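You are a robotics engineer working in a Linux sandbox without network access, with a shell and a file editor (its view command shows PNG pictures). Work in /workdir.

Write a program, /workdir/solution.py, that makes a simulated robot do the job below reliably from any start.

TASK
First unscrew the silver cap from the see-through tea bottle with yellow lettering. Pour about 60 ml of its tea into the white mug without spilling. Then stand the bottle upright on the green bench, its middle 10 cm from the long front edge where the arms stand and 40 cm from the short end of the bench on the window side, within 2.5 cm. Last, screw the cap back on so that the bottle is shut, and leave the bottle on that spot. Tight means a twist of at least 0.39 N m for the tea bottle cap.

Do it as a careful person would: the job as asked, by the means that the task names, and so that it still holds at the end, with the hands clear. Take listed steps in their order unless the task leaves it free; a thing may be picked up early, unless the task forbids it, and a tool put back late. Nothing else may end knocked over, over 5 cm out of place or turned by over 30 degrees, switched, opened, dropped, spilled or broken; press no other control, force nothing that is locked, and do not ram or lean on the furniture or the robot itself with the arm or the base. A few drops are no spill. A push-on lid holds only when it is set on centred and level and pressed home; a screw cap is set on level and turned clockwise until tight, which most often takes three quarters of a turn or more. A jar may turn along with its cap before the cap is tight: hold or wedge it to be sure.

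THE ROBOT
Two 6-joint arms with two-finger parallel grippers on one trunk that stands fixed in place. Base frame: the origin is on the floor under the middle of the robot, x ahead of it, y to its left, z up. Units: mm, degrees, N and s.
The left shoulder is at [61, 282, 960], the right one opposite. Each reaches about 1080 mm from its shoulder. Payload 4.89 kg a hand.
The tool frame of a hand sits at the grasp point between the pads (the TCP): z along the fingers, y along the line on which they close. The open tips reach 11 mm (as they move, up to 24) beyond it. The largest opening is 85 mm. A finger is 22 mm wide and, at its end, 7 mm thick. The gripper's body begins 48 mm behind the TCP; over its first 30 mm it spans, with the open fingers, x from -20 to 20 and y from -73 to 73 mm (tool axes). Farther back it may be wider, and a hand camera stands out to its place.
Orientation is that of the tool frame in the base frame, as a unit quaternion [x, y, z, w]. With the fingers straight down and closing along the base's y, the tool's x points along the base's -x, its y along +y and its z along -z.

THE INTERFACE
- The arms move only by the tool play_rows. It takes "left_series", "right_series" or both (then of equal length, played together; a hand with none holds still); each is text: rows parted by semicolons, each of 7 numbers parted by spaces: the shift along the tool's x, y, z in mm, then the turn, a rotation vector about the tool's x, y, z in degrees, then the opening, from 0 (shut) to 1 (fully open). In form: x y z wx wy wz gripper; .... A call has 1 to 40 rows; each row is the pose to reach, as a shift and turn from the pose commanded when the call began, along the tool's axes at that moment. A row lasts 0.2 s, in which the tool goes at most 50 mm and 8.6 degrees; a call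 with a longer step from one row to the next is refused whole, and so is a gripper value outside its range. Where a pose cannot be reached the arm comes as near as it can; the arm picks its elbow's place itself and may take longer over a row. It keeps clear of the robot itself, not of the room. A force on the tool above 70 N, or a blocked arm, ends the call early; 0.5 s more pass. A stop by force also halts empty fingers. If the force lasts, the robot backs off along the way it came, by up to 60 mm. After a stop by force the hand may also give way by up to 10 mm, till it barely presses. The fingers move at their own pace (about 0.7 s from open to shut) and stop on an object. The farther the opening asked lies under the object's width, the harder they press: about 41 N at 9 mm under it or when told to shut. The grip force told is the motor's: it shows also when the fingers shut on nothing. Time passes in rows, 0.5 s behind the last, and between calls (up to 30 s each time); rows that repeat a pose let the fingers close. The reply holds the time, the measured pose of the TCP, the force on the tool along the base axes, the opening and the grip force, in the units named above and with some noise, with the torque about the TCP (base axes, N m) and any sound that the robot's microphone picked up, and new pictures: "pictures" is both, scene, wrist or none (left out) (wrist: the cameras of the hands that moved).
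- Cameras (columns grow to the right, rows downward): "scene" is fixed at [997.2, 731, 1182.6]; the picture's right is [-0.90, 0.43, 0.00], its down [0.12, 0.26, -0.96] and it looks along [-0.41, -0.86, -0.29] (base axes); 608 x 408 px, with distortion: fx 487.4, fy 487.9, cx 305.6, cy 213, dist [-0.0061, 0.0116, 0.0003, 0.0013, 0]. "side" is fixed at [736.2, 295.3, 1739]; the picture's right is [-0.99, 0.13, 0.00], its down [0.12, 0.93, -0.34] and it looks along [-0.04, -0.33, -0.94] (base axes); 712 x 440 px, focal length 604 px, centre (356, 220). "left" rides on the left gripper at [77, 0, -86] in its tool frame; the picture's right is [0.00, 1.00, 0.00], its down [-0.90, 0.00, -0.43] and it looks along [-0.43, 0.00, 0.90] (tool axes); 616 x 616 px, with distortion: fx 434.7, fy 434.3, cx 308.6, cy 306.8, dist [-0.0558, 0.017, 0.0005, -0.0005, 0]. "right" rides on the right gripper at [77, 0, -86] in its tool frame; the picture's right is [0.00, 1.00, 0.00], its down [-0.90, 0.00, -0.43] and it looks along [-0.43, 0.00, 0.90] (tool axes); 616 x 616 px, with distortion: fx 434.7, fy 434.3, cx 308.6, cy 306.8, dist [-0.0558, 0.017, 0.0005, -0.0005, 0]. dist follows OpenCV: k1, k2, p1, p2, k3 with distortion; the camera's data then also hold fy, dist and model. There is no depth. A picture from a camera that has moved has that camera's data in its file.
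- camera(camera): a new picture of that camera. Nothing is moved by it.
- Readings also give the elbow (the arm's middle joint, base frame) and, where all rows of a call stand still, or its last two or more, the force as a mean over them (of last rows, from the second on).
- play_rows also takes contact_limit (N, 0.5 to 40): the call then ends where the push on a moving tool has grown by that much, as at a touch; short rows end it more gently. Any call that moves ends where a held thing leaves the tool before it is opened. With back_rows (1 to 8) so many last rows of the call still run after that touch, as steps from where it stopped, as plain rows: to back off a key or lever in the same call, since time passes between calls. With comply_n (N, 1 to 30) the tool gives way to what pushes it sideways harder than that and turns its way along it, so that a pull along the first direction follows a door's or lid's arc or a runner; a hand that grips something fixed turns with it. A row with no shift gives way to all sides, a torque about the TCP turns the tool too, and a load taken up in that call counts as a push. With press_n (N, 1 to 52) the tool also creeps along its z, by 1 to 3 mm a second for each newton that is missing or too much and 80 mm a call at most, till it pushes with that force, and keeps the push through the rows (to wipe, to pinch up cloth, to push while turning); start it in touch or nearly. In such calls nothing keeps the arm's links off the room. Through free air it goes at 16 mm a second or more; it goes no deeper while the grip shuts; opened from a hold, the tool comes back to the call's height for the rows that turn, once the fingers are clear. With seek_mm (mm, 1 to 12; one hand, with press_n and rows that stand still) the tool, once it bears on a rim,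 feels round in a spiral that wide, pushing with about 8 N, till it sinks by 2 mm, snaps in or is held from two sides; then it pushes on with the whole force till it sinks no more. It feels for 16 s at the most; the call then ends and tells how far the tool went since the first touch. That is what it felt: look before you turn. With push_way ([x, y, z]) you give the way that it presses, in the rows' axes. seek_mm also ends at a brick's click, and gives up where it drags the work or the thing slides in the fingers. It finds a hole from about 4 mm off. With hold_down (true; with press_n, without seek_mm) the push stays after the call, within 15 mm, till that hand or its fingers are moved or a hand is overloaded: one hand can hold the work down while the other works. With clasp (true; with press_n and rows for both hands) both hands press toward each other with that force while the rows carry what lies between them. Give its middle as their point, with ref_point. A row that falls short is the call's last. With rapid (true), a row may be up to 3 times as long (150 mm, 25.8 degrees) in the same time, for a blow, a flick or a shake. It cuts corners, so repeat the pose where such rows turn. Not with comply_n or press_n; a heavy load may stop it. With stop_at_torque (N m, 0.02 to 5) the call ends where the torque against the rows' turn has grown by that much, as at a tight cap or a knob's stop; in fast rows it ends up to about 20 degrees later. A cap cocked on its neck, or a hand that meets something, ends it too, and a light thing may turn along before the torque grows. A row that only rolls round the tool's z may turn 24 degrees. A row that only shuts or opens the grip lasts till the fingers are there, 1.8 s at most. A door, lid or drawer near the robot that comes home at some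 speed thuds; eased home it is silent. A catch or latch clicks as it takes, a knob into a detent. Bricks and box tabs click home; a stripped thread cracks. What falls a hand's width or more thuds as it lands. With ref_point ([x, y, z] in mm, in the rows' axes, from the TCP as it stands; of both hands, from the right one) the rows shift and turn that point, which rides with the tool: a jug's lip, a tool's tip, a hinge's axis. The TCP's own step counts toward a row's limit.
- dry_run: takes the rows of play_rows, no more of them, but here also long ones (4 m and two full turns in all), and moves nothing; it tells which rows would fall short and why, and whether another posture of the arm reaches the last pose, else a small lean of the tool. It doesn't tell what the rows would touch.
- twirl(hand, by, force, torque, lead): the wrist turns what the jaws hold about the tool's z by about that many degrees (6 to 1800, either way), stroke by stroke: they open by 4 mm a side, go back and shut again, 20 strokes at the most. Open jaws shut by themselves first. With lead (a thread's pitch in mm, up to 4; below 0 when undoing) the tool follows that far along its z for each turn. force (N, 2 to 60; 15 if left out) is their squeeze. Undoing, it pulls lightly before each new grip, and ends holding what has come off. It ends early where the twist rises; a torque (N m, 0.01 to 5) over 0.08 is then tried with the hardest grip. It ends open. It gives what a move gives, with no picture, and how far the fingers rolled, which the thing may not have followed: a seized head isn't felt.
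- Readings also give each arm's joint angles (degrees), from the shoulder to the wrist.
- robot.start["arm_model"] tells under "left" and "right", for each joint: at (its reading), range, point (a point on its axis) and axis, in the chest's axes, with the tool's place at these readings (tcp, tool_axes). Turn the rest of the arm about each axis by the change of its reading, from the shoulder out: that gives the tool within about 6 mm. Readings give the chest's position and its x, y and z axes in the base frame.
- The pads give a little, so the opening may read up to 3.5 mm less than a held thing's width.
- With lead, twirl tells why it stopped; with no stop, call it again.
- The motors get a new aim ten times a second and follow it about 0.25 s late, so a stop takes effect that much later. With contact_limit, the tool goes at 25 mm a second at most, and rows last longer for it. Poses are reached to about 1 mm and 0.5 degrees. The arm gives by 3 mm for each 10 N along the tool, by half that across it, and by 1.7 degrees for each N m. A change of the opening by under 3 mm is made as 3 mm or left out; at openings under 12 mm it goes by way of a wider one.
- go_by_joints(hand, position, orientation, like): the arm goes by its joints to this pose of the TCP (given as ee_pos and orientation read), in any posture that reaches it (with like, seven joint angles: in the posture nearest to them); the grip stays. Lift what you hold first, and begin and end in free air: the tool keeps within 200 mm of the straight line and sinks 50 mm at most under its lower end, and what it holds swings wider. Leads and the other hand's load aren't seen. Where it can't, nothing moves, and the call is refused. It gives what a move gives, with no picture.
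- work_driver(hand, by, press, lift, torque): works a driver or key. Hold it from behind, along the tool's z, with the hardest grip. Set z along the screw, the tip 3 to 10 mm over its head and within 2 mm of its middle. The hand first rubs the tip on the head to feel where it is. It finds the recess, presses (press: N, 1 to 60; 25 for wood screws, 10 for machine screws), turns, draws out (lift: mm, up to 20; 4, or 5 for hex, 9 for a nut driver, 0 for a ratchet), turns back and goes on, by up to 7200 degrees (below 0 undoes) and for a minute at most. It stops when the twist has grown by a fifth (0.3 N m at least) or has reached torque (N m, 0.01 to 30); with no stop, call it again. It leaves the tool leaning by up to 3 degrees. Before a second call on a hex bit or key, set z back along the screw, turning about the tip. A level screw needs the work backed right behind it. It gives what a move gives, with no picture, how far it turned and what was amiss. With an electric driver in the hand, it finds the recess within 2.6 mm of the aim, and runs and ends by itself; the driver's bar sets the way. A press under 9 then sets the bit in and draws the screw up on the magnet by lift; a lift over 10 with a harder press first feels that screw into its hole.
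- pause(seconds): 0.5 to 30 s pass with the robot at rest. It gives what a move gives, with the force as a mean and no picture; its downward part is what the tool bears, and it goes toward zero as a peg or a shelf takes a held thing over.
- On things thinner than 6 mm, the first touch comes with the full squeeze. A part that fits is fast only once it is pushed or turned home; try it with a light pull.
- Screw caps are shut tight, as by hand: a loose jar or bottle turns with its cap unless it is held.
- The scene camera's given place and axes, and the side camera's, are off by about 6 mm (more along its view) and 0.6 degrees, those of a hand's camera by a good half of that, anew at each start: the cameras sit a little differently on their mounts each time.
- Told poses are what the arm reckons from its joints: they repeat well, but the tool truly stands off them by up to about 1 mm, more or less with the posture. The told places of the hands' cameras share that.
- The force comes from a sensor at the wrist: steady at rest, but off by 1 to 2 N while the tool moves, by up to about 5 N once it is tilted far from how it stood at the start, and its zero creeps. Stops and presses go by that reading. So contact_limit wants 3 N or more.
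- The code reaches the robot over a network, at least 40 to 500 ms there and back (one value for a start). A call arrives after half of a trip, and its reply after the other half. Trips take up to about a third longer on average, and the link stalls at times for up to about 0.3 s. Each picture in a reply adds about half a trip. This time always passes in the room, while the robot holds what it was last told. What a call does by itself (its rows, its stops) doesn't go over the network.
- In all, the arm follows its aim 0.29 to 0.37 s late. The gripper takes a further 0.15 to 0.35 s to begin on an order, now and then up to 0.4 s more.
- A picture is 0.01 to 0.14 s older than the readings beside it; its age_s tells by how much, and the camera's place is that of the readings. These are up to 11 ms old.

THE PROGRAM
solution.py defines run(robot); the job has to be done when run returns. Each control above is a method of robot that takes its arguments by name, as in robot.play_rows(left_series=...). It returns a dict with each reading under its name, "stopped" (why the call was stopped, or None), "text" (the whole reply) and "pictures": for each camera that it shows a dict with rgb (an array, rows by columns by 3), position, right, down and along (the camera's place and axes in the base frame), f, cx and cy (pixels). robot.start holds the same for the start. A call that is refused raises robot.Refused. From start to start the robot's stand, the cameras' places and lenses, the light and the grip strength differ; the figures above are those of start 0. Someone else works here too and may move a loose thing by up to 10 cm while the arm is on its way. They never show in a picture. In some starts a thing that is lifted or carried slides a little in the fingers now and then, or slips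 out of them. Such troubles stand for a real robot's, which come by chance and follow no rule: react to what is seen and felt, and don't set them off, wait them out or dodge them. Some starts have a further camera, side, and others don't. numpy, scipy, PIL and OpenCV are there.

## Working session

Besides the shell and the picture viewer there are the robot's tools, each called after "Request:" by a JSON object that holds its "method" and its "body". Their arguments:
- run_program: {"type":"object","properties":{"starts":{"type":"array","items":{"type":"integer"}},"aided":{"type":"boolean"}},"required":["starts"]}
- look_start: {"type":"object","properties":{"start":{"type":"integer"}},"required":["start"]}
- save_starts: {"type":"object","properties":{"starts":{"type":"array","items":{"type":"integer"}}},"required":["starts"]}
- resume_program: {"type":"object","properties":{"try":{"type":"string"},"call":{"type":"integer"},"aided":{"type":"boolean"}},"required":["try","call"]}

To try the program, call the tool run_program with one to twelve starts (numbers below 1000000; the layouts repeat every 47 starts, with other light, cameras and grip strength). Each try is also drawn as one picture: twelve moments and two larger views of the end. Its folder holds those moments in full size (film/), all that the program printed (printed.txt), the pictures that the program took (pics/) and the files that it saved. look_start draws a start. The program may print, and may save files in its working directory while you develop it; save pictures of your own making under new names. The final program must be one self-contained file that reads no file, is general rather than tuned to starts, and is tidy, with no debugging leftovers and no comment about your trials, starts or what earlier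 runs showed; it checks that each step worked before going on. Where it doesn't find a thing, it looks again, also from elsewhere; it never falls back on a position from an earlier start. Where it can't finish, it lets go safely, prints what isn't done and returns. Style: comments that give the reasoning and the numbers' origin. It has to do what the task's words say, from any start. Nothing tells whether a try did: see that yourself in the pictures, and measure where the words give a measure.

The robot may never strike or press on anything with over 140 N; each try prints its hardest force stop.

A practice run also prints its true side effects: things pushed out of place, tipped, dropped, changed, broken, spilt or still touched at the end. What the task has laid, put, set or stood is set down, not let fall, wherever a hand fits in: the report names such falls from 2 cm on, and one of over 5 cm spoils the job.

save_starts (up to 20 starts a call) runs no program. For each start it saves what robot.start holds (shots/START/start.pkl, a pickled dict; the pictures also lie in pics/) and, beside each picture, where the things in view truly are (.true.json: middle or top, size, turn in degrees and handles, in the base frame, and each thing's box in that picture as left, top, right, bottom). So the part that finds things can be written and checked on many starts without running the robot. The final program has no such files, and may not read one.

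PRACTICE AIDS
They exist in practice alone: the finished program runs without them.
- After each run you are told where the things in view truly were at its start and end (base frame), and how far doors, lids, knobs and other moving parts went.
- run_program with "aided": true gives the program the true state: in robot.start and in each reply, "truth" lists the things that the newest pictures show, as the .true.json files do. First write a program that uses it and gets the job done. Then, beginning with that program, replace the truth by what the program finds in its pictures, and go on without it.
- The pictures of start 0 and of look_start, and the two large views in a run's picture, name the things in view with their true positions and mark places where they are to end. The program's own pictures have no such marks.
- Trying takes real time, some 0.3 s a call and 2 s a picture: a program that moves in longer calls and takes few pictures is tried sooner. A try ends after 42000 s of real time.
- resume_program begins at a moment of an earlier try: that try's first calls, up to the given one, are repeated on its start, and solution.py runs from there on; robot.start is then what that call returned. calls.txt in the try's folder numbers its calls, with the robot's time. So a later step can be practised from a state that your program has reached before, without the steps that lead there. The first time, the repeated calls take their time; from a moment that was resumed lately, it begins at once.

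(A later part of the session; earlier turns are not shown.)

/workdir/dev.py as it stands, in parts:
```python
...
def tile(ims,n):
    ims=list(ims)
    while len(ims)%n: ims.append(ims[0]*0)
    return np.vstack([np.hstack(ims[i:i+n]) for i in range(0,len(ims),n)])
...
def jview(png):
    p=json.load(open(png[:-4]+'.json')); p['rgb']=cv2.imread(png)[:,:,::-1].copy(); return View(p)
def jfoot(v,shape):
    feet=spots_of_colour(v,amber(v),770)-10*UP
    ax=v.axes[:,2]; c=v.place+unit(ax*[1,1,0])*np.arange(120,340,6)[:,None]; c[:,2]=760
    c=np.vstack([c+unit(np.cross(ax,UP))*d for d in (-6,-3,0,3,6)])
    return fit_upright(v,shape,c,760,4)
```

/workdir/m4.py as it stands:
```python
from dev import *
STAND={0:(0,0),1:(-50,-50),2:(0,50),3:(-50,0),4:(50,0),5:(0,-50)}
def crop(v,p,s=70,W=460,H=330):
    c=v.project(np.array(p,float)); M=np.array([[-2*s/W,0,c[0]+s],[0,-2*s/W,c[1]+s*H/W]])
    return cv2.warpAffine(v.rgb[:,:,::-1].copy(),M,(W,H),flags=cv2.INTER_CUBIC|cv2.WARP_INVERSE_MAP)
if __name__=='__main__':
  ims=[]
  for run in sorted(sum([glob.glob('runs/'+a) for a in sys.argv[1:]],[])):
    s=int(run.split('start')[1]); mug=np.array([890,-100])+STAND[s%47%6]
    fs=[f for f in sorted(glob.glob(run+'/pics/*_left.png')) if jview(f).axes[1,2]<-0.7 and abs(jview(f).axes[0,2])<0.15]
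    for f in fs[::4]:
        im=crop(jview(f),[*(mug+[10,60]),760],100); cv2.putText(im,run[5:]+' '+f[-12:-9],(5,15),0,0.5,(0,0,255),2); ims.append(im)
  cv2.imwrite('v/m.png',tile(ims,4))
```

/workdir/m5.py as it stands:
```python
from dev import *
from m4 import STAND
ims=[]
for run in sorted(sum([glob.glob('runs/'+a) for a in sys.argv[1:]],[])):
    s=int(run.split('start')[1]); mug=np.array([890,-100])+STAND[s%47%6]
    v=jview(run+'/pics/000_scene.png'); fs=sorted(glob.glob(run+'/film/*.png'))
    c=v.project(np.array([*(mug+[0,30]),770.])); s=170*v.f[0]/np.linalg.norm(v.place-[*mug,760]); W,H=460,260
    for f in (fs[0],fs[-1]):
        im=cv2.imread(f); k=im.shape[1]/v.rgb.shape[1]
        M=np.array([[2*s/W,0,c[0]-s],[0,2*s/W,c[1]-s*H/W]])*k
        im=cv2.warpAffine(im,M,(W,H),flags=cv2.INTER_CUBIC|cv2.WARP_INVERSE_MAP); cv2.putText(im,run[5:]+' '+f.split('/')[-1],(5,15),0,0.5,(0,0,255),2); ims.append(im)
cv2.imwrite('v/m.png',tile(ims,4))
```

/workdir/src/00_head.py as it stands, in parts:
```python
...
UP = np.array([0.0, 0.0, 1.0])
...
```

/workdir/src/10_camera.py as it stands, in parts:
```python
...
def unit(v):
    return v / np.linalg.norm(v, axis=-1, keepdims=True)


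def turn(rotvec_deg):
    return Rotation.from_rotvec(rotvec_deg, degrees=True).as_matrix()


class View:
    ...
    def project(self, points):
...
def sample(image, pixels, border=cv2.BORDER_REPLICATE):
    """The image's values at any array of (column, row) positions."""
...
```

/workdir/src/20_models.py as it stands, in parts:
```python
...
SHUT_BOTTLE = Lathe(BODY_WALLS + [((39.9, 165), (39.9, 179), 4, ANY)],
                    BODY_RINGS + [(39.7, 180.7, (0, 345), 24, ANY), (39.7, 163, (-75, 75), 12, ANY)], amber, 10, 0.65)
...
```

Request:
{"method": "run_program", "body": {"starts": [101,2345,7778,31337,54321,99990,123456,250001,480007,654321,808080,999998]}}

```text
start 101: the program ran to its end; ended at 312 s after 175 calls; force stops 0; side effects: none; picture: runs/037_start101/film.png
truly, at the start (base frame, mm): tea bottle middle [690.0, -20.0, 850.0], turned -90.0 degrees; mug middle [840.0, -168.0, 807.0], turned -90.0 degrees; right bench end top [730.0, 40.0, 760.0], turned -90.0 degrees; tea bottle cap middle [690.0, -20.0, 933.0], turned -90.0 degrees; power bank middle [655.0, 270.0, 771.0], turned -98.0 degrees; used blue glove middle [767.0, 370.0, 813.0]; earphone cord middle [761.0, 262.0, 761.0]; teal scrap pail middle [764.0, 374.0, 813.0], turned -90.0 degrees; earphone middle [693.0, 362.0, 767.0], turned -85.0 degrees; microfibre cloth middle [729.0, -228.0, 763.0], its own corners [[670.0, -165.0, 765.0], [669.0, -281.0, 765.0], [784.0, -290.0, 763.0], [786.0, -173.0, 763.0]], 100% lying open
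truly, at the end (base frame, mm): tea bottle middle [701.0, 51.0, 850.0], turned -89.0 degrees; mug middle [840.0, -168.0, 807.0], turned -90.0 degrees; right bench end top [730.0, 40.0, 760.0], turned -90.0 degrees; tea bottle cap middle [701.0, 51.0, 934.0], turned -17.0 degrees; power bank middle [655.0, 270.0, 771.0], turned -98.0 degrees; microfibre cloth middle [729.0, -228.0, 763.0], its own corners [[670.0, -165.0, 765.0], [669.0, -281.0, 765.0], [784.0, -290.0, 763.0], [786.0, -173.0, 763.0]], 100% lying open; earphone cord middle [761.0, 262.0, 761.0]; parts scale tare button middle [884.0, -45.0, 779.0], slid to -0.0 (shut 0.0, open 2.0); teal scrap pail middle [764.0, 374.0, 813.0], turned -90.0 degrees; earphone middle [693.0, 362.0, 767.0], turned -85.0 degrees; earphone jack middle [866.0, 200.0, 763.0], turned -90.0 degrees
truly, parts that move: parts scale tare button slides from 0 (shut) to 2 (open) mm: -0 at the start, -0 to -0 on the way, -0 at the end; top right parts cabinet drawer slides from 0 (shut) to 125 (open) mm: 0 at the start, 0 to 0 on the way, 0 at the end; second right parts cabinet drawer slides from 0 (shut) to 125 (open) mm: 0 at the start, 0 to 0 on the way, 0 at the end; top third parts cabinet drawer slides from 0 (shut) to 125 (open) mm: 0 at the start, 0 to 0 on the way, 0 at the end; second third parts cabinet drawer slides from 0 (shut) to 125 (open) mm: 0 at the start, 0 to 0 on the way, 0 at the end; third right parts cabinet drawer slides from 0 (shut) to 125 (open) mm: 0 at the start, 0 to 0 on the way, 0 at the end; third third parts cabinet drawer slides from 0 (shut) to 125 (open) mm: 0 at the start, 0 to 0 on the way, 0 at the end; bottom right parts cabinet drawer slides from 0 (shut) to 125 (open) mm: 0 at the start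, 0 to 0 on the way, 0 at the end
Poured 65 ml of 104.
The cap is tight: 0.64 N m after 264 degrees.
The shut bottle stands 0 mm from its spot.
Done.

start 2345: the program ran to its end; ended at 319 s after 176 calls; force stops 0; side effects: none; picture: runs/037_start2345/film.png
truly, at the start (base frame, mm): tea bottle middle [790.0, 30.0, 850.0], turned -90.0 degrees; mug middle [940.0, -118.0, 807.0], turned -90.0 degrees; right bench end top [830.0, 90.0, 760.0], turned -90.0 degrees; tea bottle cap middle [790.0, 30.0, 933.0], turned -90.0 degrees; power bank middle [755.0, 320.0, 771.0], turned -98.0 degrees; earphone middle [793.0, 412.0, 767.0], turned -85.0 degrees; used blue glove middle [867.0, 420.0, 813.0]; teal scrap pail middle [864.0, 424.0, 813.0], turned -90.0 degrees; earphone cord middle [861.0, 312.0, 761.0]
truly, at the end (base frame, mm): tea bottle middle [802.0, 99.0, 850.0], turned -87.0 degrees; mug middle [940.0, -118.0, 807.0], turned -90.0 degrees; right bench end top [830.0, 90.0, 760.0], turned -90.0 degrees; tea bottle cap middle [802.0, 99.0, 934.0], turned -21.0 degrees; power bank middle [755.0, 320.0, 771.0], turned -98.0 degrees; microfibre cloth middle [829.0, -178.0, 763.0], its own corners [[770.0, -115.0, 765.0], [769.0, -231.0, 765.0], [884.0, -240.0, 763.0], [886.0, -123.0, 763.0]], 100% lying open; earphone cord middle [861.0, 312.0, 761.0]; parts scale tare button middle [984.0, 5.0, 779.0], slid to -0.0 (shut 0.0, open 2.0); teal scrap pail middle [864.0, 424.0, 813.0], turned -90.0 degrees; earphone middle [793.0, 412.0, 767.0], turned -85.0 degrees; earphone jack middle [966.0, 250.0, 763.0], turned -90.0 degrees
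truly, parts that move: parts scale tare button slides from 0 (shut) to 2 (open) mm: -0 at the start, -0 to -0 on the way, -0 at the end; top right parts cabinet drawer slides from 0 (shut) to 125 (open) mm: 0 at the start, 0 to 0 on the way, 0 at the end; second right parts cabinet drawer slides from 0 (shut) to 125 (open) mm: 0 at the start, 0 to 0 on the way, 0 at the end; top third parts cabinet drawer slides from 0 (shut) to 125 (open) mm: 0 at the start, 0 to 0 on the way, 0 at the end; second third parts cabinet drawer slides from 0 (shut) to 125 (open) mm: 0 at the start, 0 to 0 on the way, 0 at the end; third right parts cabinet drawer slides from 0 (shut) to 125 (open) mm: 0 at the start, 0 to 0 on the way, 0 at the end; third third parts cabinet drawer slides from 0 (shut) to 125 (open) mm: 0 at the start, 0 to 0 on the way, 0 at the end; bottom right parts cabinet drawer slides from 0 (shut) to 125 (open) mm: 0 at the start, 0 to 0 on the way, 0 at the end
Poured 62 ml of 111.
The cap is tight: 0.62 N m after 264 degrees.
The shut bottle stands 0 mm from its spot.
Done.

start 7778: the program ran to its end; ended at 339 s after 176 calls; force stops 0; side effects: none; picture: runs/037_start7778/film.png
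truly, at the start (base frame, mm): tea bottle middle [740.0, -20.0, 850.0], turned -90.0 degrees; mug middle [890.0, -168.0, 807.0], turned -90.0 degrees; right bench end top [780.0, 40.0, 760.0], turned -90.0 degrees; tea bottle cap middle [740.0, -20.0, 933.0], turned -90.0 degrees; microfibre cloth middle [779.0, -228.0, 763.0], its own corners [[720.0, -165.0, 765.0], [719.0, -281.0, 765.0], [834.0, -290.0, 763.0], [836.0, -173.0, 763.0]], 100% lying open; power bank middle [705.0, 270.0, 771.0], turned -98.0 degrees
truly, at the end (base frame, mm): tea bottle middle [752.0, 50.0, 850.0], turned -90.0 degrees; mug middle [890.0, -168.0, 807.0], turned -90.0 degrees; right bench end top [780.0, 40.0, 760.0], turned -90.0 degrees; tea bottle cap middle [752.0, 50.0, 934.0], turned -18.0 degrees; power bank middle [705.0, 270.0, 771.0], turned -98.0 degrees; microfibre cloth middle [779.0, -228.0, 763.0], its own corners [[720.0, -165.0, 765.0], [719.0, -281.0, 765.0], [834.0, -290.0, 763.0], [836.0, -173.0, 763.0]], 100% lying open; earphone cord middle [811.0, 262.0, 761.0]; parts scale tare button middle [934.0, -45.0, 779.0], slid to -0.0 (shut 0.0, open 2.0); used blue glove middle [817.0, 370.0, 813.0]; teal scrap pail middle [814.0, 374.0, 813.0], turned -90.0 degrees; earphone middle [743.0, 362.0, 767.0], turned -85.0 degrees; earphone jack middle [916.0, 200.0, 763.0], turned -90.0 degrees
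truly, parts that move: parts scale tare button slides from 0 (shut) to 2 (open) mm: -0 at the start, -0 to -0 on the way, -0 at the end; top right parts cabinet drawer slides from 0 (shut) to 125 (open) mm: 0 at the start, 0 to 0 on the way, 0 at the end; second right parts cabinet drawer slides from 0 (shut) to 125 (open) mm: 0 at the start, 0 to 0 on the way, 0 at the end; top third parts cabinet drawer slides from 0 (shut) to 125 (open) mm: 0 at the start, 0 to 0 on the way, 0 at the end; second third parts cabinet drawer slides from 0 (shut) to 125 (open) mm: 0 at the start, 0 to 0 on the way, 0 at the end; third right parts cabinet drawer slides from 0 (shut) to 125 (open) mm: 0 at the start, 0 to 0 on the way, 0 at the end; third third parts cabinet drawer slides from 0 (shut) to 125 (open) mm: 0 at the start, 0 to 0 on the way, 0 at the end; bottom right parts cabinet drawer slides from 0 (shut) to 125 (open) mm: 0 at the start, 0 to 0 on the way, 0 at the end
Poured 59 ml of 108.
The cap is tight: 0.64 N m after 264 degrees.
The shut bottle stands 1 mm from its spot.
Done.

start 31337: the program ran to its end; ended at 352 s after 176 calls; force stops 0; side effects: none; picture: runs/037_start31337/film.png
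truly, at the start (base frame, mm): tea bottle middle [740.0, 80.0, 850.0], turned -90.0 degrees; mug middle [890.0, -68.0, 807.0], turned -90.0 degrees; right bench end top [780.0, 140.0, 760.0], turned -90.0 degrees; tea bottle cap middle [740.0, 80.0, 933.0], turned -90.0 degrees; power bank middle [705.0, 370.0, 771.0], turned -98.0 degrees; microfibre cloth middle [779.0, -128.0, 763.0], its own corners [[720.0, -65.0, 765.0], [719.0, -181.0, 765.0], [834.0, -190.0, 763.0], [836.0, -73.0, 763.0]], 100% lying open; used blue glove middle [817.0, 470.0, 813.0]; teal scrap pail middle [814.0, 474.0, 813.0], turned -90.0 degrees; earphone middle [743.0, 462.0, 767.0], turned -85.0 degrees; earphone cord middle [811.0, 362.0, 761.0]
truly, at the end (base frame, mm): tea bottle middle [752.0, 151.0, 850.0], turned -89.0 degrees; mug middle [890.0, -68.0, 807.0], turned -90.0 degrees; right bench end top [780.0, 140.0, 760.0], turned -90.0 degrees; tea bottle cap middle [752.0, 151.0, 934.0], turned -24.0 degrees; power bank middle [705.0, 370.0, 771.0], turned -98.0 degrees; microfibre cloth middle [779.0, -128.0, 763.0], its own corners [[720.0, -65.0, 765.0], [719.0, -181.0, 765.0], [834.0, -190.0, 763.0], [836.0, -73.0, 763.0]], 100% lying open; earphone cord middle [811.0, 362.0, 761.0]; parts scale tare button middle [934.0, 55.0, 779.0], slid to -0.0 (shut 0.0, open 2.0); used blue glove middle [817.0, 470.0, 813.0]; teal scrap pail middle [814.0, 474.0, 813.0], turned -90.0 degrees; earphone middle [743.0, 462.0, 767.0], turned -85.0 degrees; earphone jack middle [916.0, 300.0, 763.0], turned -90.0 degrees
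truly, parts that move: parts scale tare button slides from 0 (shut) to 2 (open) mm: -0 at the start, -0 to -0 on the way, -0 at the end; top right parts cabinet drawer slides from 0 (shut) to 125 (open) mm: 0 at the start, 0 to 0 on the way, 0 at the end; second right parts cabinet drawer slides from 0 (shut) to 125 (open) mm: 0 at the start, 0 to 0 on the way, 0 at the end; top third parts cabinet drawer slides from 0 (shut) to 125 (open) mm: 0 at the start, 0 to 0 on the way, 0 at the end; second third parts cabinet drawer slides from 0 (shut) to 125 (open) mm: 0 at the start, 0 to 0 on the way, 0 at the end; third right parts cabinet drawer slides from 0 (shut) to 125 (open) mm: 0 at the start, 0 to 0 on the way, 0 at the end; third third parts cabinet drawer slides from 0 (shut) to 125 (open) mm: 0 at the start, 0 to 0 on the way, 0 at the end; bottom right parts cabinet drawer slides from 0 (shut) to 125 (open) mm: 0 at the start, 0 to 0 on the way, 0 at the end
Poured 59 ml of 89.
The cap is tight: 0.67 N m after 266 degrees.
The shut bottle stands 2 mm from its spot.
Done.

start 54321: the program ran to its end; ended at 331 s after 176 calls; force stops 0; side effects: none; picture: runs/037_start54321/film.png
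truly, at the start (base frame, mm): tea bottle middle [690.0, 30.0, 850.0], turned -90.0 degrees; mug middle [840.0, -118.0, 807.0], turned -90.0 degrees; right bench end top [730.0, 90.0, 760.0], turned -90.0 degrees; tea bottle cap middle [690.0, 30.0, 933.0], turned -90.0 degrees; power bank middle [655.0, 320.0, 771.0], turned -98.0 degrees; microfibre cloth middle [729.0, -178.0, 763.0], its own corners [[670.0, -115.0, 765.0], [669.0, -231.0, 765.0], [784.0, -240.0, 763.0], [786.0, -123.0, 763.0]], 100% lying open
truly, at the end (base frame, mm): tea bottle middle [702.0, 101.0, 850.0], turned -90.0 degrees; mug middle [840.0, -118.0, 807.0], turned -90.0 degrees; right bench end top [730.0, 90.0, 760.0], turned -90.0 degrees; tea bottle cap middle [702.0, 101.0, 934.0], turned -16.0 degrees; power bank middle [655.0, 320.0, 771.0], turned -98.0 degrees; microfibre cloth middle [729.0, -178.0, 763.0], its own corners [[670.0, -115.0, 765.0], [669.0, -231.0, 765.0], [784.0, -240.0, 763.0], [786.0, -123.0, 763.0]], 100% lying open; earphone cord middle [761.0, 312.0, 761.0]; parts scale tare button middle [884.0, 5.0, 779.0], slid to -0.0 (shut 0.0, open 2.0); used blue glove middle [767.0, 420.0, 813.0]; teal scrap pail middle [764.0, 424.0, 813.0], turned -90.0 degrees; earphone middle [693.0, 412.0, 767.0], turned -85.0 degrees; earphone jack middle [866.0, 250.0, 763.0], turned -90.0 degrees
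truly, parts that move: parts scale tare button slides from 0 (shut) to 2 (open) mm: -0 at the start, -0 to -0 on the way, -0 at the end; top right parts cabinet drawer slides from 0 (shut) to 125 (open) mm: 0 at the start, 0 to 0 on the way, 0 at the end; second right parts cabinet drawer slides from 0 (shut) to 125 (open) mm: 0 at the start, 0 to 0 on the way, 0 at the end; top third parts cabinet drawer slides from 0 (shut) to 125 (open) mm: 0 at the start, 0 to 0 on the way, 0 at the end; second third parts cabinet drawer slides from 0 (shut) to 125 (open) mm: 0 at the start, 0 to 0 on the way, 0 at the end; third right parts cabinet drawer slides from 0 (shut) to 125 (open) mm: 0 at the start, 0 to 0 on the way, 0 at the end; third third parts cabinet drawer slides from 0 (shut) to 125 (open) mm: 0 at the start, 0 to 0 on the way, 0 at the end; bottom right parts cabinet drawer slides from 0 (shut) to 125 (open) mm: 0 at the start, 0 to 0 on the way, 0 at the end
Poured 55 ml of 101.
The cap is tight: 0.63 N m after 264 degrees.
The shut bottle stands 1 mm from its spot.
Done.

start 99990: the program ran to its end; ended at 296 s after 175 calls; force stops 0; side effects: none; picture: runs/037_start99990/film.png
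truly, at the start (base frame, mm): tea bottle middle [690.0, 30.0, 850.0], turned -90.0 degrees; mug middle [840.0, -118.0, 807.0], turned -90.0 degrees; right bench end top [730.0, 90.0, 760.0], turned -90.0 degrees; tea bottle cap middle [690.0, 30.0, 933.0], turned -90.0 degrees; microfibre cloth middle [729.0, -178.0, 763.0], its own corners [[670.0, -115.0, 765.0], [669.0, -231.0, 765.0], [784.0, -240.0, 763.0], [786.0, -123.0, 763.0]], 100% lying open; power bank middle [655.0, 320.0, 771.0], turned -98.0 degrees
truly, at the end (base frame, mm): tea bottle middle [704.0, 101.0, 850.0], turned -89.0 degrees; mug middle [840.0, -118.0, 807.0], turned -90.0 degrees; right bench end top [730.0, 90.0, 760.0], turned -90.0 degrees; tea bottle cap middle [704.0, 101.0, 934.0], turned -19.0 degrees; power bank middle [655.0, 320.0, 771.0], turned -98.0 degrees; microfibre cloth middle [729.0, -178.0, 763.0], its own corners [[670.0, -115.0, 765.0], [669.0, -231.0, 765.0], [784.0, -240.0, 763.0], [786.0, -123.0, 763.0]], 100% lying open; earphone cord middle [761.0, 312.0, 761.0]; parts scale tare button middle [884.0, 5.0, 779.0], slid to -0.0 (shut 0.0, open 2.0); used blue glove middle [767.0, 420.0, 813.0]; teal scrap pail middle [764.0, 424.0, 813.0], turned -90.0 degrees; earphone middle [693.0, 412.0, 767.0], turned -85.0 degrees; earphone jack middle [866.0, 250.0, 763.0], turned -90.0 degrees
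truly, parts that move: parts scale tare button slides from 0 (shut) to 2 (open) mm: -0 at the start, -0 to -0 on the way, -0 at the end; top right parts cabinet drawer slides from 0 (shut) to 125 (open) mm: 0 at the start, 0 to 0 on the way, 0 at the end; second right parts cabinet drawer slides from 0 (shut) to 125 (open) mm: 0 at the start, 0 to 0 on the way, 0 at the end; top third parts cabinet drawer slides from 0 (shut) to 125 (open) mm: 0 at the start, 0 to 0 on the way, 0 at the end; second third parts cabinet drawer slides from 0 (shut) to 125 (open) mm: 0 at the start, 0 to 0 on the way, 0 at the end; third right parts cabinet drawer slides from 0 (shut) to 125 (open) mm: 0 at the start, 0 to 0 on the way, 0 at the end; third third parts cabinet drawer slides from 0 (shut) to 125 (open) mm: 0 at the start, 0 to 0 on the way, 0 at the end; bottom right parts cabinet drawer slides from 0 (shut) to 125 (open) mm: 0 at the start, 0 to 0 on the way, 0 at the end
Poured 64 ml of 89.
The cap is tight: 0.66 N m after 265 degrees.
The shut bottle stands 2 mm from its spot.
Done.

start 123456: the program ran to its end; ended at 324 s after 176 calls; force stops 0; side effects: none; picture: runs/037_start123456/film.png
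truly, at the start (base frame, mm): tea bottle middle [740.0, -20.0, 850.0], turned -90.0 degrees; mug middle [890.0, -168.0, 807.0], turned -90.0 degrees; right bench end top [780.0, 40.0, 760.0], turned -90.0 degrees; tea bottle cap middle [740.0, -20.0, 933.0], turned -90.0 degrees; microfibre cloth middle [779.0, -228.0, 763.0], its own corners [[720.0, -165.0, 765.0], [719.0, -281.0, 765.0], [834.0, -290.0, 763.0], [836.0, -173.0, 763.0]], 100% lying open; power bank middle [705.0, 270.0, 771.0], turned -98.0 degrees
truly, at the end (base frame, mm): tea bottle middle [752.0, 51.0, 850.0], turned -89.0 degrees; mug middle [890.0, -168.0, 807.0], turned -90.0 degrees; right bench end top [780.0, 40.0, 760.0], turned -90.0 degrees; tea bottle cap middle [752.0, 51.0, 934.0], turned -18.0 degrees; power bank middle [705.0, 270.0, 771.0], turned -98.0 degrees; microfibre cloth middle [779.0, -228.0, 763.0], its own corners [[720.0, -165.0, 765.0], [719.0, -281.0, 765.0], [834.0, -290.0, 763.0], [836.0, -173.0, 763.0]], 100% lying open; earphone cord middle [811.0, 262.0, 761.0]; parts scale tare button middle [934.0, -45.0, 779.0], slid to -0.0 (shut 0.0, open 2.0); used blue glove middle [817.0, 370.0, 813.0]; teal scrap pail middle [814.0, 374.0, 813.0], turned -90.0 degrees; earphone middle [743.0, 362.0, 767.0], turned -85.0 degrees; earphone jack middle [916.0, 200.0, 763.0], turned -90.0 degrees
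truly, parts that move: parts scale tare button slides from 0 (shut) to 2 (open) mm: -0 at the start, -0 to -0 on the way, -0 at the end; top right parts cabinet drawer slides from 0 (shut) to 125 (open) mm: 0 at the start, 0 to 0 on the way, 0 at the end; second right parts cabinet drawer slides from 0 (shut) to 125 (open) mm: 0 at the start, 0 to 0 on the way, 0 at the end; top third parts cabinet drawer slides from 0 (shut) to 125 (open) mm: 0 at the start, 0 to 0 on the way, 0 at the end; second third parts cabinet drawer slides from 0 (shut) to 125 (open) mm: 0 at the start, 0 to 0 on the way, 0 at the end; third right parts cabinet drawer slides from 0 (shut) to 125 (open) mm: 0 at the start, 0 to 0 on the way, 0 at the end; third third parts cabinet drawer slides from 0 (shut) to 125 (open) mm: 0 at the start, 0 to 0 on the way, 0 at the end; bottom right parts cabinet drawer slides from 0 (shut) to 125 (open) mm: 0 at the start, 0 to 0 on the way, 0 at the end
Poured 61 ml of 86.
The cap is tight: 0.63 N m after 264 degrees.
The shut bottle stands 4 mm from its spot.
Done.

start 250001: the program ran to its end; ended at 328 s after 176 calls; force stops 0; side effects: none; picture: runs/037_start250001/film.png
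truly, at the start (base frame, mm): tea bottle middle [740.0, 80.0, 850.0], turned -90.0 degrees; mug middle [890.0, -68.0, 807.0], turned -90.0 degrees; right bench end top [780.0, 140.0, 760.0], turned -90.0 degrees; tea bottle cap middle [740.0, 80.0, 933.0], turned -90.0 degrees
truly, at the end (base frame, mm): tea bottle middle [752.0, 151.0, 850.0], turned -90.0 degrees; mug middle [890.0, -68.0, 807.0], turned -90.0 degrees; right bench end top [780.0, 140.0, 760.0], turned -90.0 degrees; tea bottle cap middle [752.0, 151.0, 934.0], turned -15.0 degrees; power bank middle [705.0, 370.0, 771.0], turned -98.0 degrees; microfibre cloth middle [779.0, -128.0, 763.0], its own corners [[720.0, -65.0, 765.0], [719.0, -181.0, 765.0], [834.0, -190.0, 763.0], [836.0, -73.0, 763.0]], 100% lying open; earphone cord middle [811.0, 362.0, 761.0]; parts scale tare button middle [934.0, 55.0, 779.0], slid to -0.0 (shut 0.0, open 2.0); used blue glove middle [817.0, 470.0, 813.0]; teal scrap pail middle [814.0, 474.0, 813.0], turned -90.0 degrees; earphone middle [743.0, 462.0, 767.0], turned -85.0 degrees; earphone jack middle [916.0, 300.0, 763.0], turned -90.0 degrees
truly, parts that move: parts scale tare button slides from 0 (shut) to 2 (open) mm: -0 at the start, -0 to -0 on the way, -0 at the end; top right parts cabinet drawer slides from 0 (shut) to 125 (open) mm: 0 at the start, 0 to 0 on the way, 0 at the end; second right parts cabinet drawer slides from 0 (shut) to 125 (open) mm: 0 at the start, 0 to 0 on the way, 0 at the end; top third parts cabinet drawer slides from 0 (shut) to 125 (open) mm: 0 at the start, 0 to 0 on the way, 0 at the end; second third parts cabinet drawer slides from 0 (shut) to 125 (open) mm: 0 at the start, 0 to 0 on the way, 0 at the end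; third right parts cabinet drawer slides from 0 (shut) to 125 (open) mm: 0 at the start, 0 to 0 on the way, 0 at the end; third third parts cabinet drawer slides from 0 (shut) to 125 (open) mm: 0 at the start, 0 to 0 on the way, 0 at the end; bottom right parts cabinet drawer slides from 0 (shut) to 125 (open) mm: 0 at the start, 0 to 0 on the way, 0 at the end
Poured 60 ml of 88.
The cap is tight: 0.62 N m after 264 degrees.
The shut bottle stands 2 mm from its spot.
Done.

start 480007: the program ran to its end; ended at 317 s after 177 calls; force stops 0; side effects: none; picture: runs/037_start480007/film.png
truly, at the start (base frame, mm): tea bottle middle [740.0, -20.0, 850.0], turned -90.0 degrees; mug middle [890.0, -168.0, 807.0], turned -90.0 degrees; right bench end top [780.0, 40.0, 760.0], turned -90.0 degrees; tea bottle cap middle [740.0, -20.0, 933.0], turned -90.0 degrees; power bank middle [705.0, 270.0, 771.0], turned -98.0 degrees
truly, at the end (base frame, mm): tea bottle middle [751.0, 51.0, 850.0], turned -89.0 degrees; mug middle [890.0, -168.0, 807.0], turned -90.0 degrees; right bench end top [780.0, 40.0, 760.0], turned -90.0 degrees; tea bottle cap middle [751.0, 51.0, 934.0], turned -14.0 degrees; power bank middle [705.0, 270.0, 771.0], turned -98.0 degrees; microfibre cloth middle [779.0, -228.0, 763.0], its own corners [[720.0, -165.0, 765.0], [719.0, -281.0, 765.0], [834.0, -290.0, 763.0], [836.0, -173.0, 763.0]], 100% lying open; earphone cord middle [811.0, 262.0, 761.0]; parts scale tare button middle [934.0, -45.0, 779.0], slid to -0.0 (shut 0.0, open 2.0); used blue glove middle [817.0, 370.0, 813.0]; teal scrap pail middle [814.0, 374.0, 813.0], turned -90.0 degrees; earphone middle [743.0, 362.0, 767.0], turned -85.0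 degrees; earphone jack middle [916.0, 200.0, 763.0], turned -90.0 degrees
truly, parts that move: parts scale tare button slides from 0 (shut) to 2 (open) mm: -0 at the start, -0 to -0 on the way, -0 at the end; second left parts cabinet drawer slides from 0 (shut) to 125 (open) mm: 0 at the start, 0 to 0 on the way, 0 at the end; third left parts cabinet drawer slides from 0 (shut) to 125 (open) mm: 0 at the start, 0 to 0 on the way, 0 at the end; bottom left parts cabinet drawer slides from 0 (shut) to 125 (open) mm: 0 at the start, 0 to 0 on the way, 0 at the end; top right parts cabinet drawer slides from 0 (shut) to 125 (open) mm: 0 at the start, 0 to 0 on the way, 0 at the end; second right parts cabinet drawer slides from 0 (shut) to 125 (open) mm: 0 at the start, 0 to 0 on the way, 0 at the end; top third parts cabinet drawer slides from 0 (shut) to 125 (open) mm: 0 at the start, 0 to 0 on the way, 0 at the end; second third parts cabinet drawer slides from 0 (shut) to 125 (open) mm: 0 at the start, 0 to 0 on the way, 0 at the end
Poured 57 ml of 88.
The cap is tight: 0.67 N m after 265 degrees.
The shut bottle stands 2 mm from its spot.
Done.

start 654321: the program ran to its end; ended at 320 s after 175 calls; force stops 0; side effects: none; picture: runs/037_start654321/film.png
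truly, at the start (base frame, mm): tea bottle middle [740.0, -20.0, 850.0], turned -90.0 degrees; mug middle [890.0, -168.0, 807.0], turned -90.0 degrees; right bench end top [780.0, 40.0, 760.0], turned -90.0 degrees; tea bottle cap middle [740.0, -20.0, 933.0], turned -90.0 degrees; power bank middle [705.0, 270.0, 771.0], turned -98.0 degrees
truly, at the end (base frame, mm): tea bottle middle [748.0, 52.0, 850.0], turned -89.0 degrees; mug middle [890.0, -168.0, 807.0], turned -90.0 degrees; right bench end top [780.0, 40.0, 760.0], turned -90.0 degrees; tea bottle cap middle [748.0, 52.0, 934.0], turned -17.0 degrees; power bank middle [705.0, 270.0, 771.0], turned -98.0 degrees; microfibre cloth middle [779.0, -228.0, 763.0], its own corners [[720.0, -165.0, 765.0], [719.0, -281.0, 765.0], [834.0, -290.0, 763.0], [836.0, -173.0, 763.0]], 100% lying open; earphone cord middle [811.0, 262.0, 761.0]; parts scale tare button middle [934.0, -45.0, 779.0], slid to -0.0 (shut 0.0, open 2.0); used blue glove middle [817.0, 370.0, 813.0]; teal scrap pail middle [814.0, 374.0, 813.0], turned -90.0 degrees; earphone middle [743.0, 362.0, 767.0], turned -85.0 degrees; earphone jack middle [916.0, 200.0, 763.0], turned -90.0 degrees
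truly, parts that move: parts scale tare button slides from 0 (shut) to 2 (open) mm: -0 at the start, -0 to -0 on the way, -0 at the end; top right parts cabinet drawer slides from 0 (shut) to 125 (open) mm: 0 at the start, 0 to 0 on the way, 0 at the end; second right parts cabinet drawer slides from 0 (shut) to 125 (open) mm: 0 at the start, 0 to 0 on the way, 0 at the end; top third parts cabinet drawer slides from 0 (shut) to 125 (open) mm: 0 at the start, 0 to 0 on the way, 0 at the end; second third parts cabinet drawer slides from 0 (shut) to 125 (open) mm: 0 at the start, 0 to 0 on the way, 0 at the end; third right parts cabinet drawer slides from 0 (shut) to 125 (open) mm: 0 at the start, 0 to 0 on the way, 0 at the end; third third parts cabinet drawer slides from 0 (shut) to 125 (open) mm: 0 at the start, 0 to 0 on the way, 0 at the end; bottom right parts cabinet drawer slides from 0 (shut) to 125 (open) mm: 0 at the start, 0 to 0 on the way, 0 at the end
Poured 60 ml of 95.
The cap is tight: 0.62 N m after 265 degrees.
The shut bottle stands 1 mm from its spot.
Done.

start 808080: the program ran to its end; ended at 334 s after 176 calls; force stops 0; side effects: none; picture: runs/037_start808080/film.png
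truly, at the start (base frame, mm): tea bottle middle [690.0, 30.0, 850.0], turned -90.0 degrees; mug middle [840.0, -118.0, 807.0], turned -90.0 degrees; right bench end top [730.0, 90.0, 760.0], turned -90.0 degrees; tea bottle cap middle [690.0, 30.0, 933.0], turned -90.0 degrees; power bank middle [655.0, 320.0, 771.0], turned -98.0 degrees; earphone middle [693.0, 412.0, 767.0], turned -85.0 degrees; earphone cord middle [761.0, 312.0, 761.0]; used blue glove middle [767.0, 420.0, 813.0]; teal scrap pail middle [764.0, 424.0, 813.0], turned -90.0 degrees; microfibre cloth middle [729.0, -178.0, 763.0], its own corners [[670.0, -115.0, 765.0], [669.0, -231.0, 765.0], [784.0, -240.0, 763.0], [786.0, -123.0, 763.0]], 100% lying open
truly, at the end (base frame, mm): tea bottle middle [700.0, 100.0, 850.0], turned -87.0 degrees; mug middle [840.0, -118.0, 807.0], turned -90.0 degrees; right bench end top [730.0, 90.0, 760.0], turned -90.0 degrees; tea bottle cap middle [700.0, 100.0, 934.0], turned -16.0 degrees; power bank middle [655.0, 320.0, 771.0], turned -98.0 degrees; microfibre cloth middle [729.0, -178.0, 763.0], its own corners [[670.0, -115.0, 765.0], [669.0, -231.0, 765.0], [784.0, -240.0, 763.0], [786.0, -123.0, 763.0]], 100% lying open; earphone cord middle [761.0, 312.0, 761.0]; parts scale tare button middle [884.0, 5.0, 779.0], slid to -0.0 (shut 0.0, open 2.0); used blue glove middle [767.0, 420.0, 813.0]; teal scrap pail middle [764.0, 424.0, 813.0], turned -90.0 degrees; earphone middle [693.0, 412.0, 767.0], turned -85.0 degrees; earphone jack middle [866.0, 250.0, 763.0], turned -90.0 degrees
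truly, parts that move: parts scale tare button slides from 0 (shut) to 2 (open) mm: -0 at the start, -0 to -0 on the way, -0 at the end; top right parts cabinet drawer slides from 0 (shut) to 125 (open) mm: 0 at the start, 0 to 0 on the way, 0 at the end; second right parts cabinet drawer slides from 0 (shut) to 125 (open) mm: 0 at the start, 0 to 0 on the way, 0 at the end; top third parts cabinet drawer slides from 0 (shut) to 125 (open) mm: 0 at the start, 0 to 0 on the way, 0 at the end; second third parts cabinet drawer slides from 0 (shut) to 125 (open) mm: 0 at the start, 0 to 0 on the way, 0 at the end; third right parts cabinet drawer slides from 0 (shut) to 125 (open) mm: 0 at the start, 0 to 0 on the way, 0 at the end; third third parts cabinet drawer slides from 0 (shut) to 125 (open) mm: 0 at the start, 0 to 0 on the way, 0 at the end; bottom right parts cabinet drawer slides from 0 (shut) to 125 (open) mm: 0 at the start, 0 to 0 on the way, 0 at the end
Poured 63 ml of 111.
The cap is tight: 0.64 N m after 264 degrees.
The shut bottle stands 1 mm from its spot.
Done.

start 999998: the program ran to its end; ended at 321 s after 175 calls; force stops 0; side effects: none; picture: runs/037_start999998/film.png
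truly, at the start (base frame, mm): tea bottle middle [740.0, 80.0, 850.0], turned -90.0 degrees; mug middle [890.0, -68.0, 807.0], turned -90.0 degrees; right bench end top [780.0, 140.0, 760.0], turned -90.0 degrees; tea bottle cap middle [740.0, 80.0, 933.0], turned -90.0 degrees; power bank middle [705.0, 370.0, 771.0], turned -98.0 degrees; microfibre cloth middle [779.0, -128.0, 763.0], its own corners [[720.0, -65.0, 765.0], [719.0, -181.0, 765.0], [834.0, -190.0, 763.0], [836.0, -73.0, 763.0]], 100% lying open
truly, at the end (base frame, mm): tea bottle middle [751.0, 150.0, 850.0], turned -86.0 degrees; mug middle [890.0, -68.0, 807.0], turned -90.0 degrees; right bench end top [780.0, 140.0, 760.0], turned -90.0 degrees; tea bottle cap middle [751.0, 150.0, 934.0], turned -20.0 degrees; power bank middle [705.0, 370.0, 771.0], turned -98.0 degrees; microfibre cloth middle [779.0, -128.0, 763.0], its own corners [[720.0, -65.0, 765.0], [719.0, -181.0, 765.0], [834.0, -190.0, 763.0], [836.0, -73.0, 763.0]], 100% lying open; earphone cord middle [811.0, 362.0, 761.0]; parts scale tare button middle [934.0, 55.0, 779.0], slid to -0.0 (shut 0.0, open 2.0); teal scrap pail middle [814.0, 474.0, 813.0], turned -90.0 degrees; earphone middle [743.0, 462.0, 767.0], turned -85.0 degrees; earphone jack middle [916.0, 300.0, 763.0], turned -90.0 degrees
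truly, parts that move: parts scale tare button slides from 0 (shut) to 2 (open) mm: -0 at the start, -0 to -0 on the way, -0 at the end; top left parts cabinet drawer slides from 0 (shut) to 125 (open) mm: 0 at the start, 0 to 0 on the way, 0 at the end; second left parts cabinet drawer slides from 0 (shut) to 125 (open) mm: 0 at the start, 0 to 0 on the way, 0 at the end; third left parts cabinet drawer slides from 0 (shut) to 125 (open) mm: 0 at the start, 0 to 0 on the way, 0 at the end; bottom left parts cabinet drawer slides from 0 (shut) to 125 (open) mm: 0 at the start, 0 to 0 on the way, 0 at the end; top right parts cabinet drawer slides from 0 (shut) to 125 (open) mm: 0 at the start, 0 to 0 on the way, 0 at the end; second right parts cabinet drawer slides from 0 (shut) to 125 (open) mm: 0 at the start, 0 to 0 on the way, 0 at the end; top third parts cabinet drawer slides from 0 (shut) to 125 (open) mm: 0 at the start, 0 to 0 on the way, 0 at the end
Poured 56 ml of 99.
The cap is tight: 0.67 N m after 266 degrees.
The shut bottle stands 3 mm from its spot.
Done.
```

```bash
cd /workdir; cmp solution.py old/final_v2.py && echo same; cat b4.py; python3 m5.py '037*'; cp v/m.png v/m037.png; python3 b4.py '037*'; ls -t v | head -3; grep -hi "hardest\|force stop" runs/037*/printed.txt | head
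```

```text
same
from dev import *
import multiprocessing as mp
def one(run):
    out=[]; k=0
    fs=[f for f in sorted(glob.glob(run+'/pics/*_right.png')) if abs(jview(f).place[2]-917)<8]
    for i,f in enumerate(fs[:-1]):
        if i%4==3: out.append('|'); continue
        v=jview(f); foot,q=jfoot(v,SHUT_BOTTLE if i<4 else OPEN_BOTTLE); t=tea_in_bottle(v,foot)
        out.append('%s:%s'%(f[-13:-10],'%.0f'%t if t else '-'))
    return run,out
if __name__=='__main__':
    with mp.Pool(2) as p:
        for r,o in p.map(one,sorted(sum([glob.glob('runs/'+a) for a in sys.argv[1:]],[]))): print(r,*o)
runs/037_start101 021:104 024:103 028:105 | 122:40 125:39 129:37 |
runs/037_start123456 021:87 025:86 029:86 | 123:27 126:25 129:23 |
runs/037_start2345 021:114 025:114 028:106 | 122:50 125:50 129:48 |
runs/037_start250001 021:86 025:89 028:89 | 122:30 125:29 129:26 |
runs/037_start31337 022:89 025:89 029:90 | 124:32 127:30 131:29 |
runs/037_start480007 021:92 025:89 028:92 | 122:33 125:32 129:30 |
runs/037_start54321 022:103 025:99 029:100 | 123:44 126:45 130:47 |
runs/037_start654321 021:96 025:96 028:96 | 122:37 125:36 129:34 |
runs/037_start7778 021:109 025:108 029:109 | 124:50 127:51 131:49 |
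runs/037_start808080 021:112 025:112 029:111 | 123:48 126:48 130:49 |
runs/037_start99990 021:91 024:89 028:88 | 122:27 125:25 129:18 |
runs/037_start999998 021:101 025:98 028:100 | 123:43 126:44 130:43 |
m037.png
m.png
m2.png
```

View /workdir/runs/037_start999998/film.png

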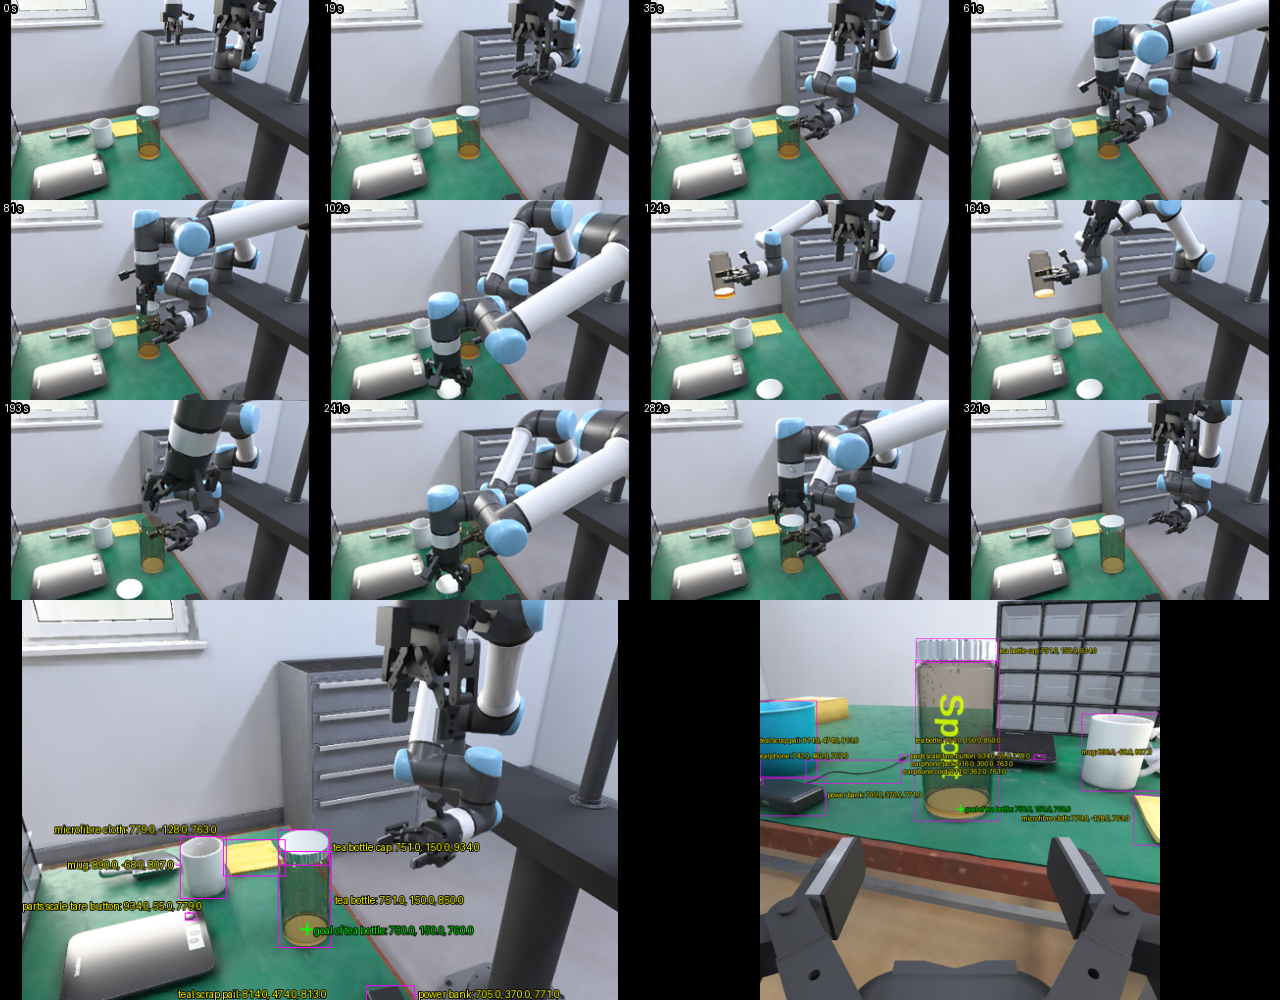

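```bash
cd /workdir && cat > c9.py <<'E'
from dev import *
ims=[]; 
for run in sorted(glob.glob('runs/037*'))[:12]:
    fs=[f for f in sorted(glob.glob(run+'/pics/*_right.png')) if abs(jview(f).place[2]-917)<8]
    prof=[]
    for f in (fs[0],fs[-1]):
        v=jview(f); foot,q=jfoot(v,SHUT_BOTTLE)
        front=unit((v.place-foot)*[1,1,0])
        hs=np.arange(190,145,-0.15); an=np.linspace(-80,80,200)
        ring=foot+39.7*turn(an[:,None]*UP)@front
        im=sample(v.rgb.astype(np.float32),v.project(ring+hs[:,None,None]*UP))
        prof.append(im)
    im=np.hstack(prof).clip(0,255).astype(np.uint8)[...,::-1].copy()
    cv2.putText(im,run[14:],(5,15),0,0.5,(0,0,255),2); ims.append(im)
cv2.imwrite('v/c9.png',tile(ims,4))
E
python3 c9.py; grep -h "unscrewed" runs/036*/log.txt | cut -c1-170; grep -h "twist" runs/036*/log.txt | cut -c1-400 | head -3
```

```text
     unscrewed left 86.1 [689.2  30.4 945.8] F [ 0.4  0.2 -0.6] T [-0.01, 0.09, -0.01] w 78.0 40.8 q6 158.4
     unscrewed left 77.2 [789.   30.  947.2] F [-0.3  0.2 -0.5] T [0.03, -0.01, 0.01] w 78.0 32.2 q6 159.8
     unscrewed left 89.2 [738.5 -19.5 946.2] F [-0.4  0.4  0.5] T [0.07, -0.05, 0.0] w 77.6 31.2 q6 159.6
     unscrewed left 89.9 [690.1  31.7 946.5] F [-0.5  0.5  0.4] T [-0.01, -0.02, 0.01] w 77.7 36.2 q6 158.4
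     unscrewed left 73.5 [788.9  29.9 945.8] F [-1.   1.7  1.1] T [0.16, -0.19, 0.0] w 78.1 32.4 q6 159.8
     unscrewed left 77.9 [739.4 -19.7 945.7] F [-1.1  0.8 -0.1] T [-0.08, -0.17, 0.0] w 77.5 29.8 q6 159.6
   twist 145:0.09 133:0.07 120:0.08 108:0.06 95:0.07 83:0.09 71:0.07 58:0.07 46:0.08 34:0.08 21:0.09 9:0.09 -2:0.09 -15:0.08 -27:0.08 -39:0.08 -51:0.09 -63:0.08 -75:0.09 -87:0.18 -96:0.45 -100:0.55 -102:0.60 -104:0.61 -106:0.70
   twist 146:0.09 134:0.07 122:0.08 110:0.10 98:0.08 85:0.08 73:0.07 60:0.05 48:0.03 34:0.06 22:0.08 10:0.07 -3:0.09 -15:0.06 -28:0.09 -39:0.07 -52:0.08 -64:0.09 -76:0.09 -88:0.16 -98:0.50 -101:0.44 -105:0.67
   twist 145:0.09 133:0.08 121:0.09 109:0.08 97:0.08 85:0.08 73:0.08 60:0.09 48:0.09 36:0.09 24:0.09 12:0.08 -0:0.10 -12:0.08 -24:0.08 -36:0.07 -49:0.05 -62:0.07 -74:0.07 -86:0.17 -96:0.44 -100:0.53 -102:0.54 -104:0.66
```

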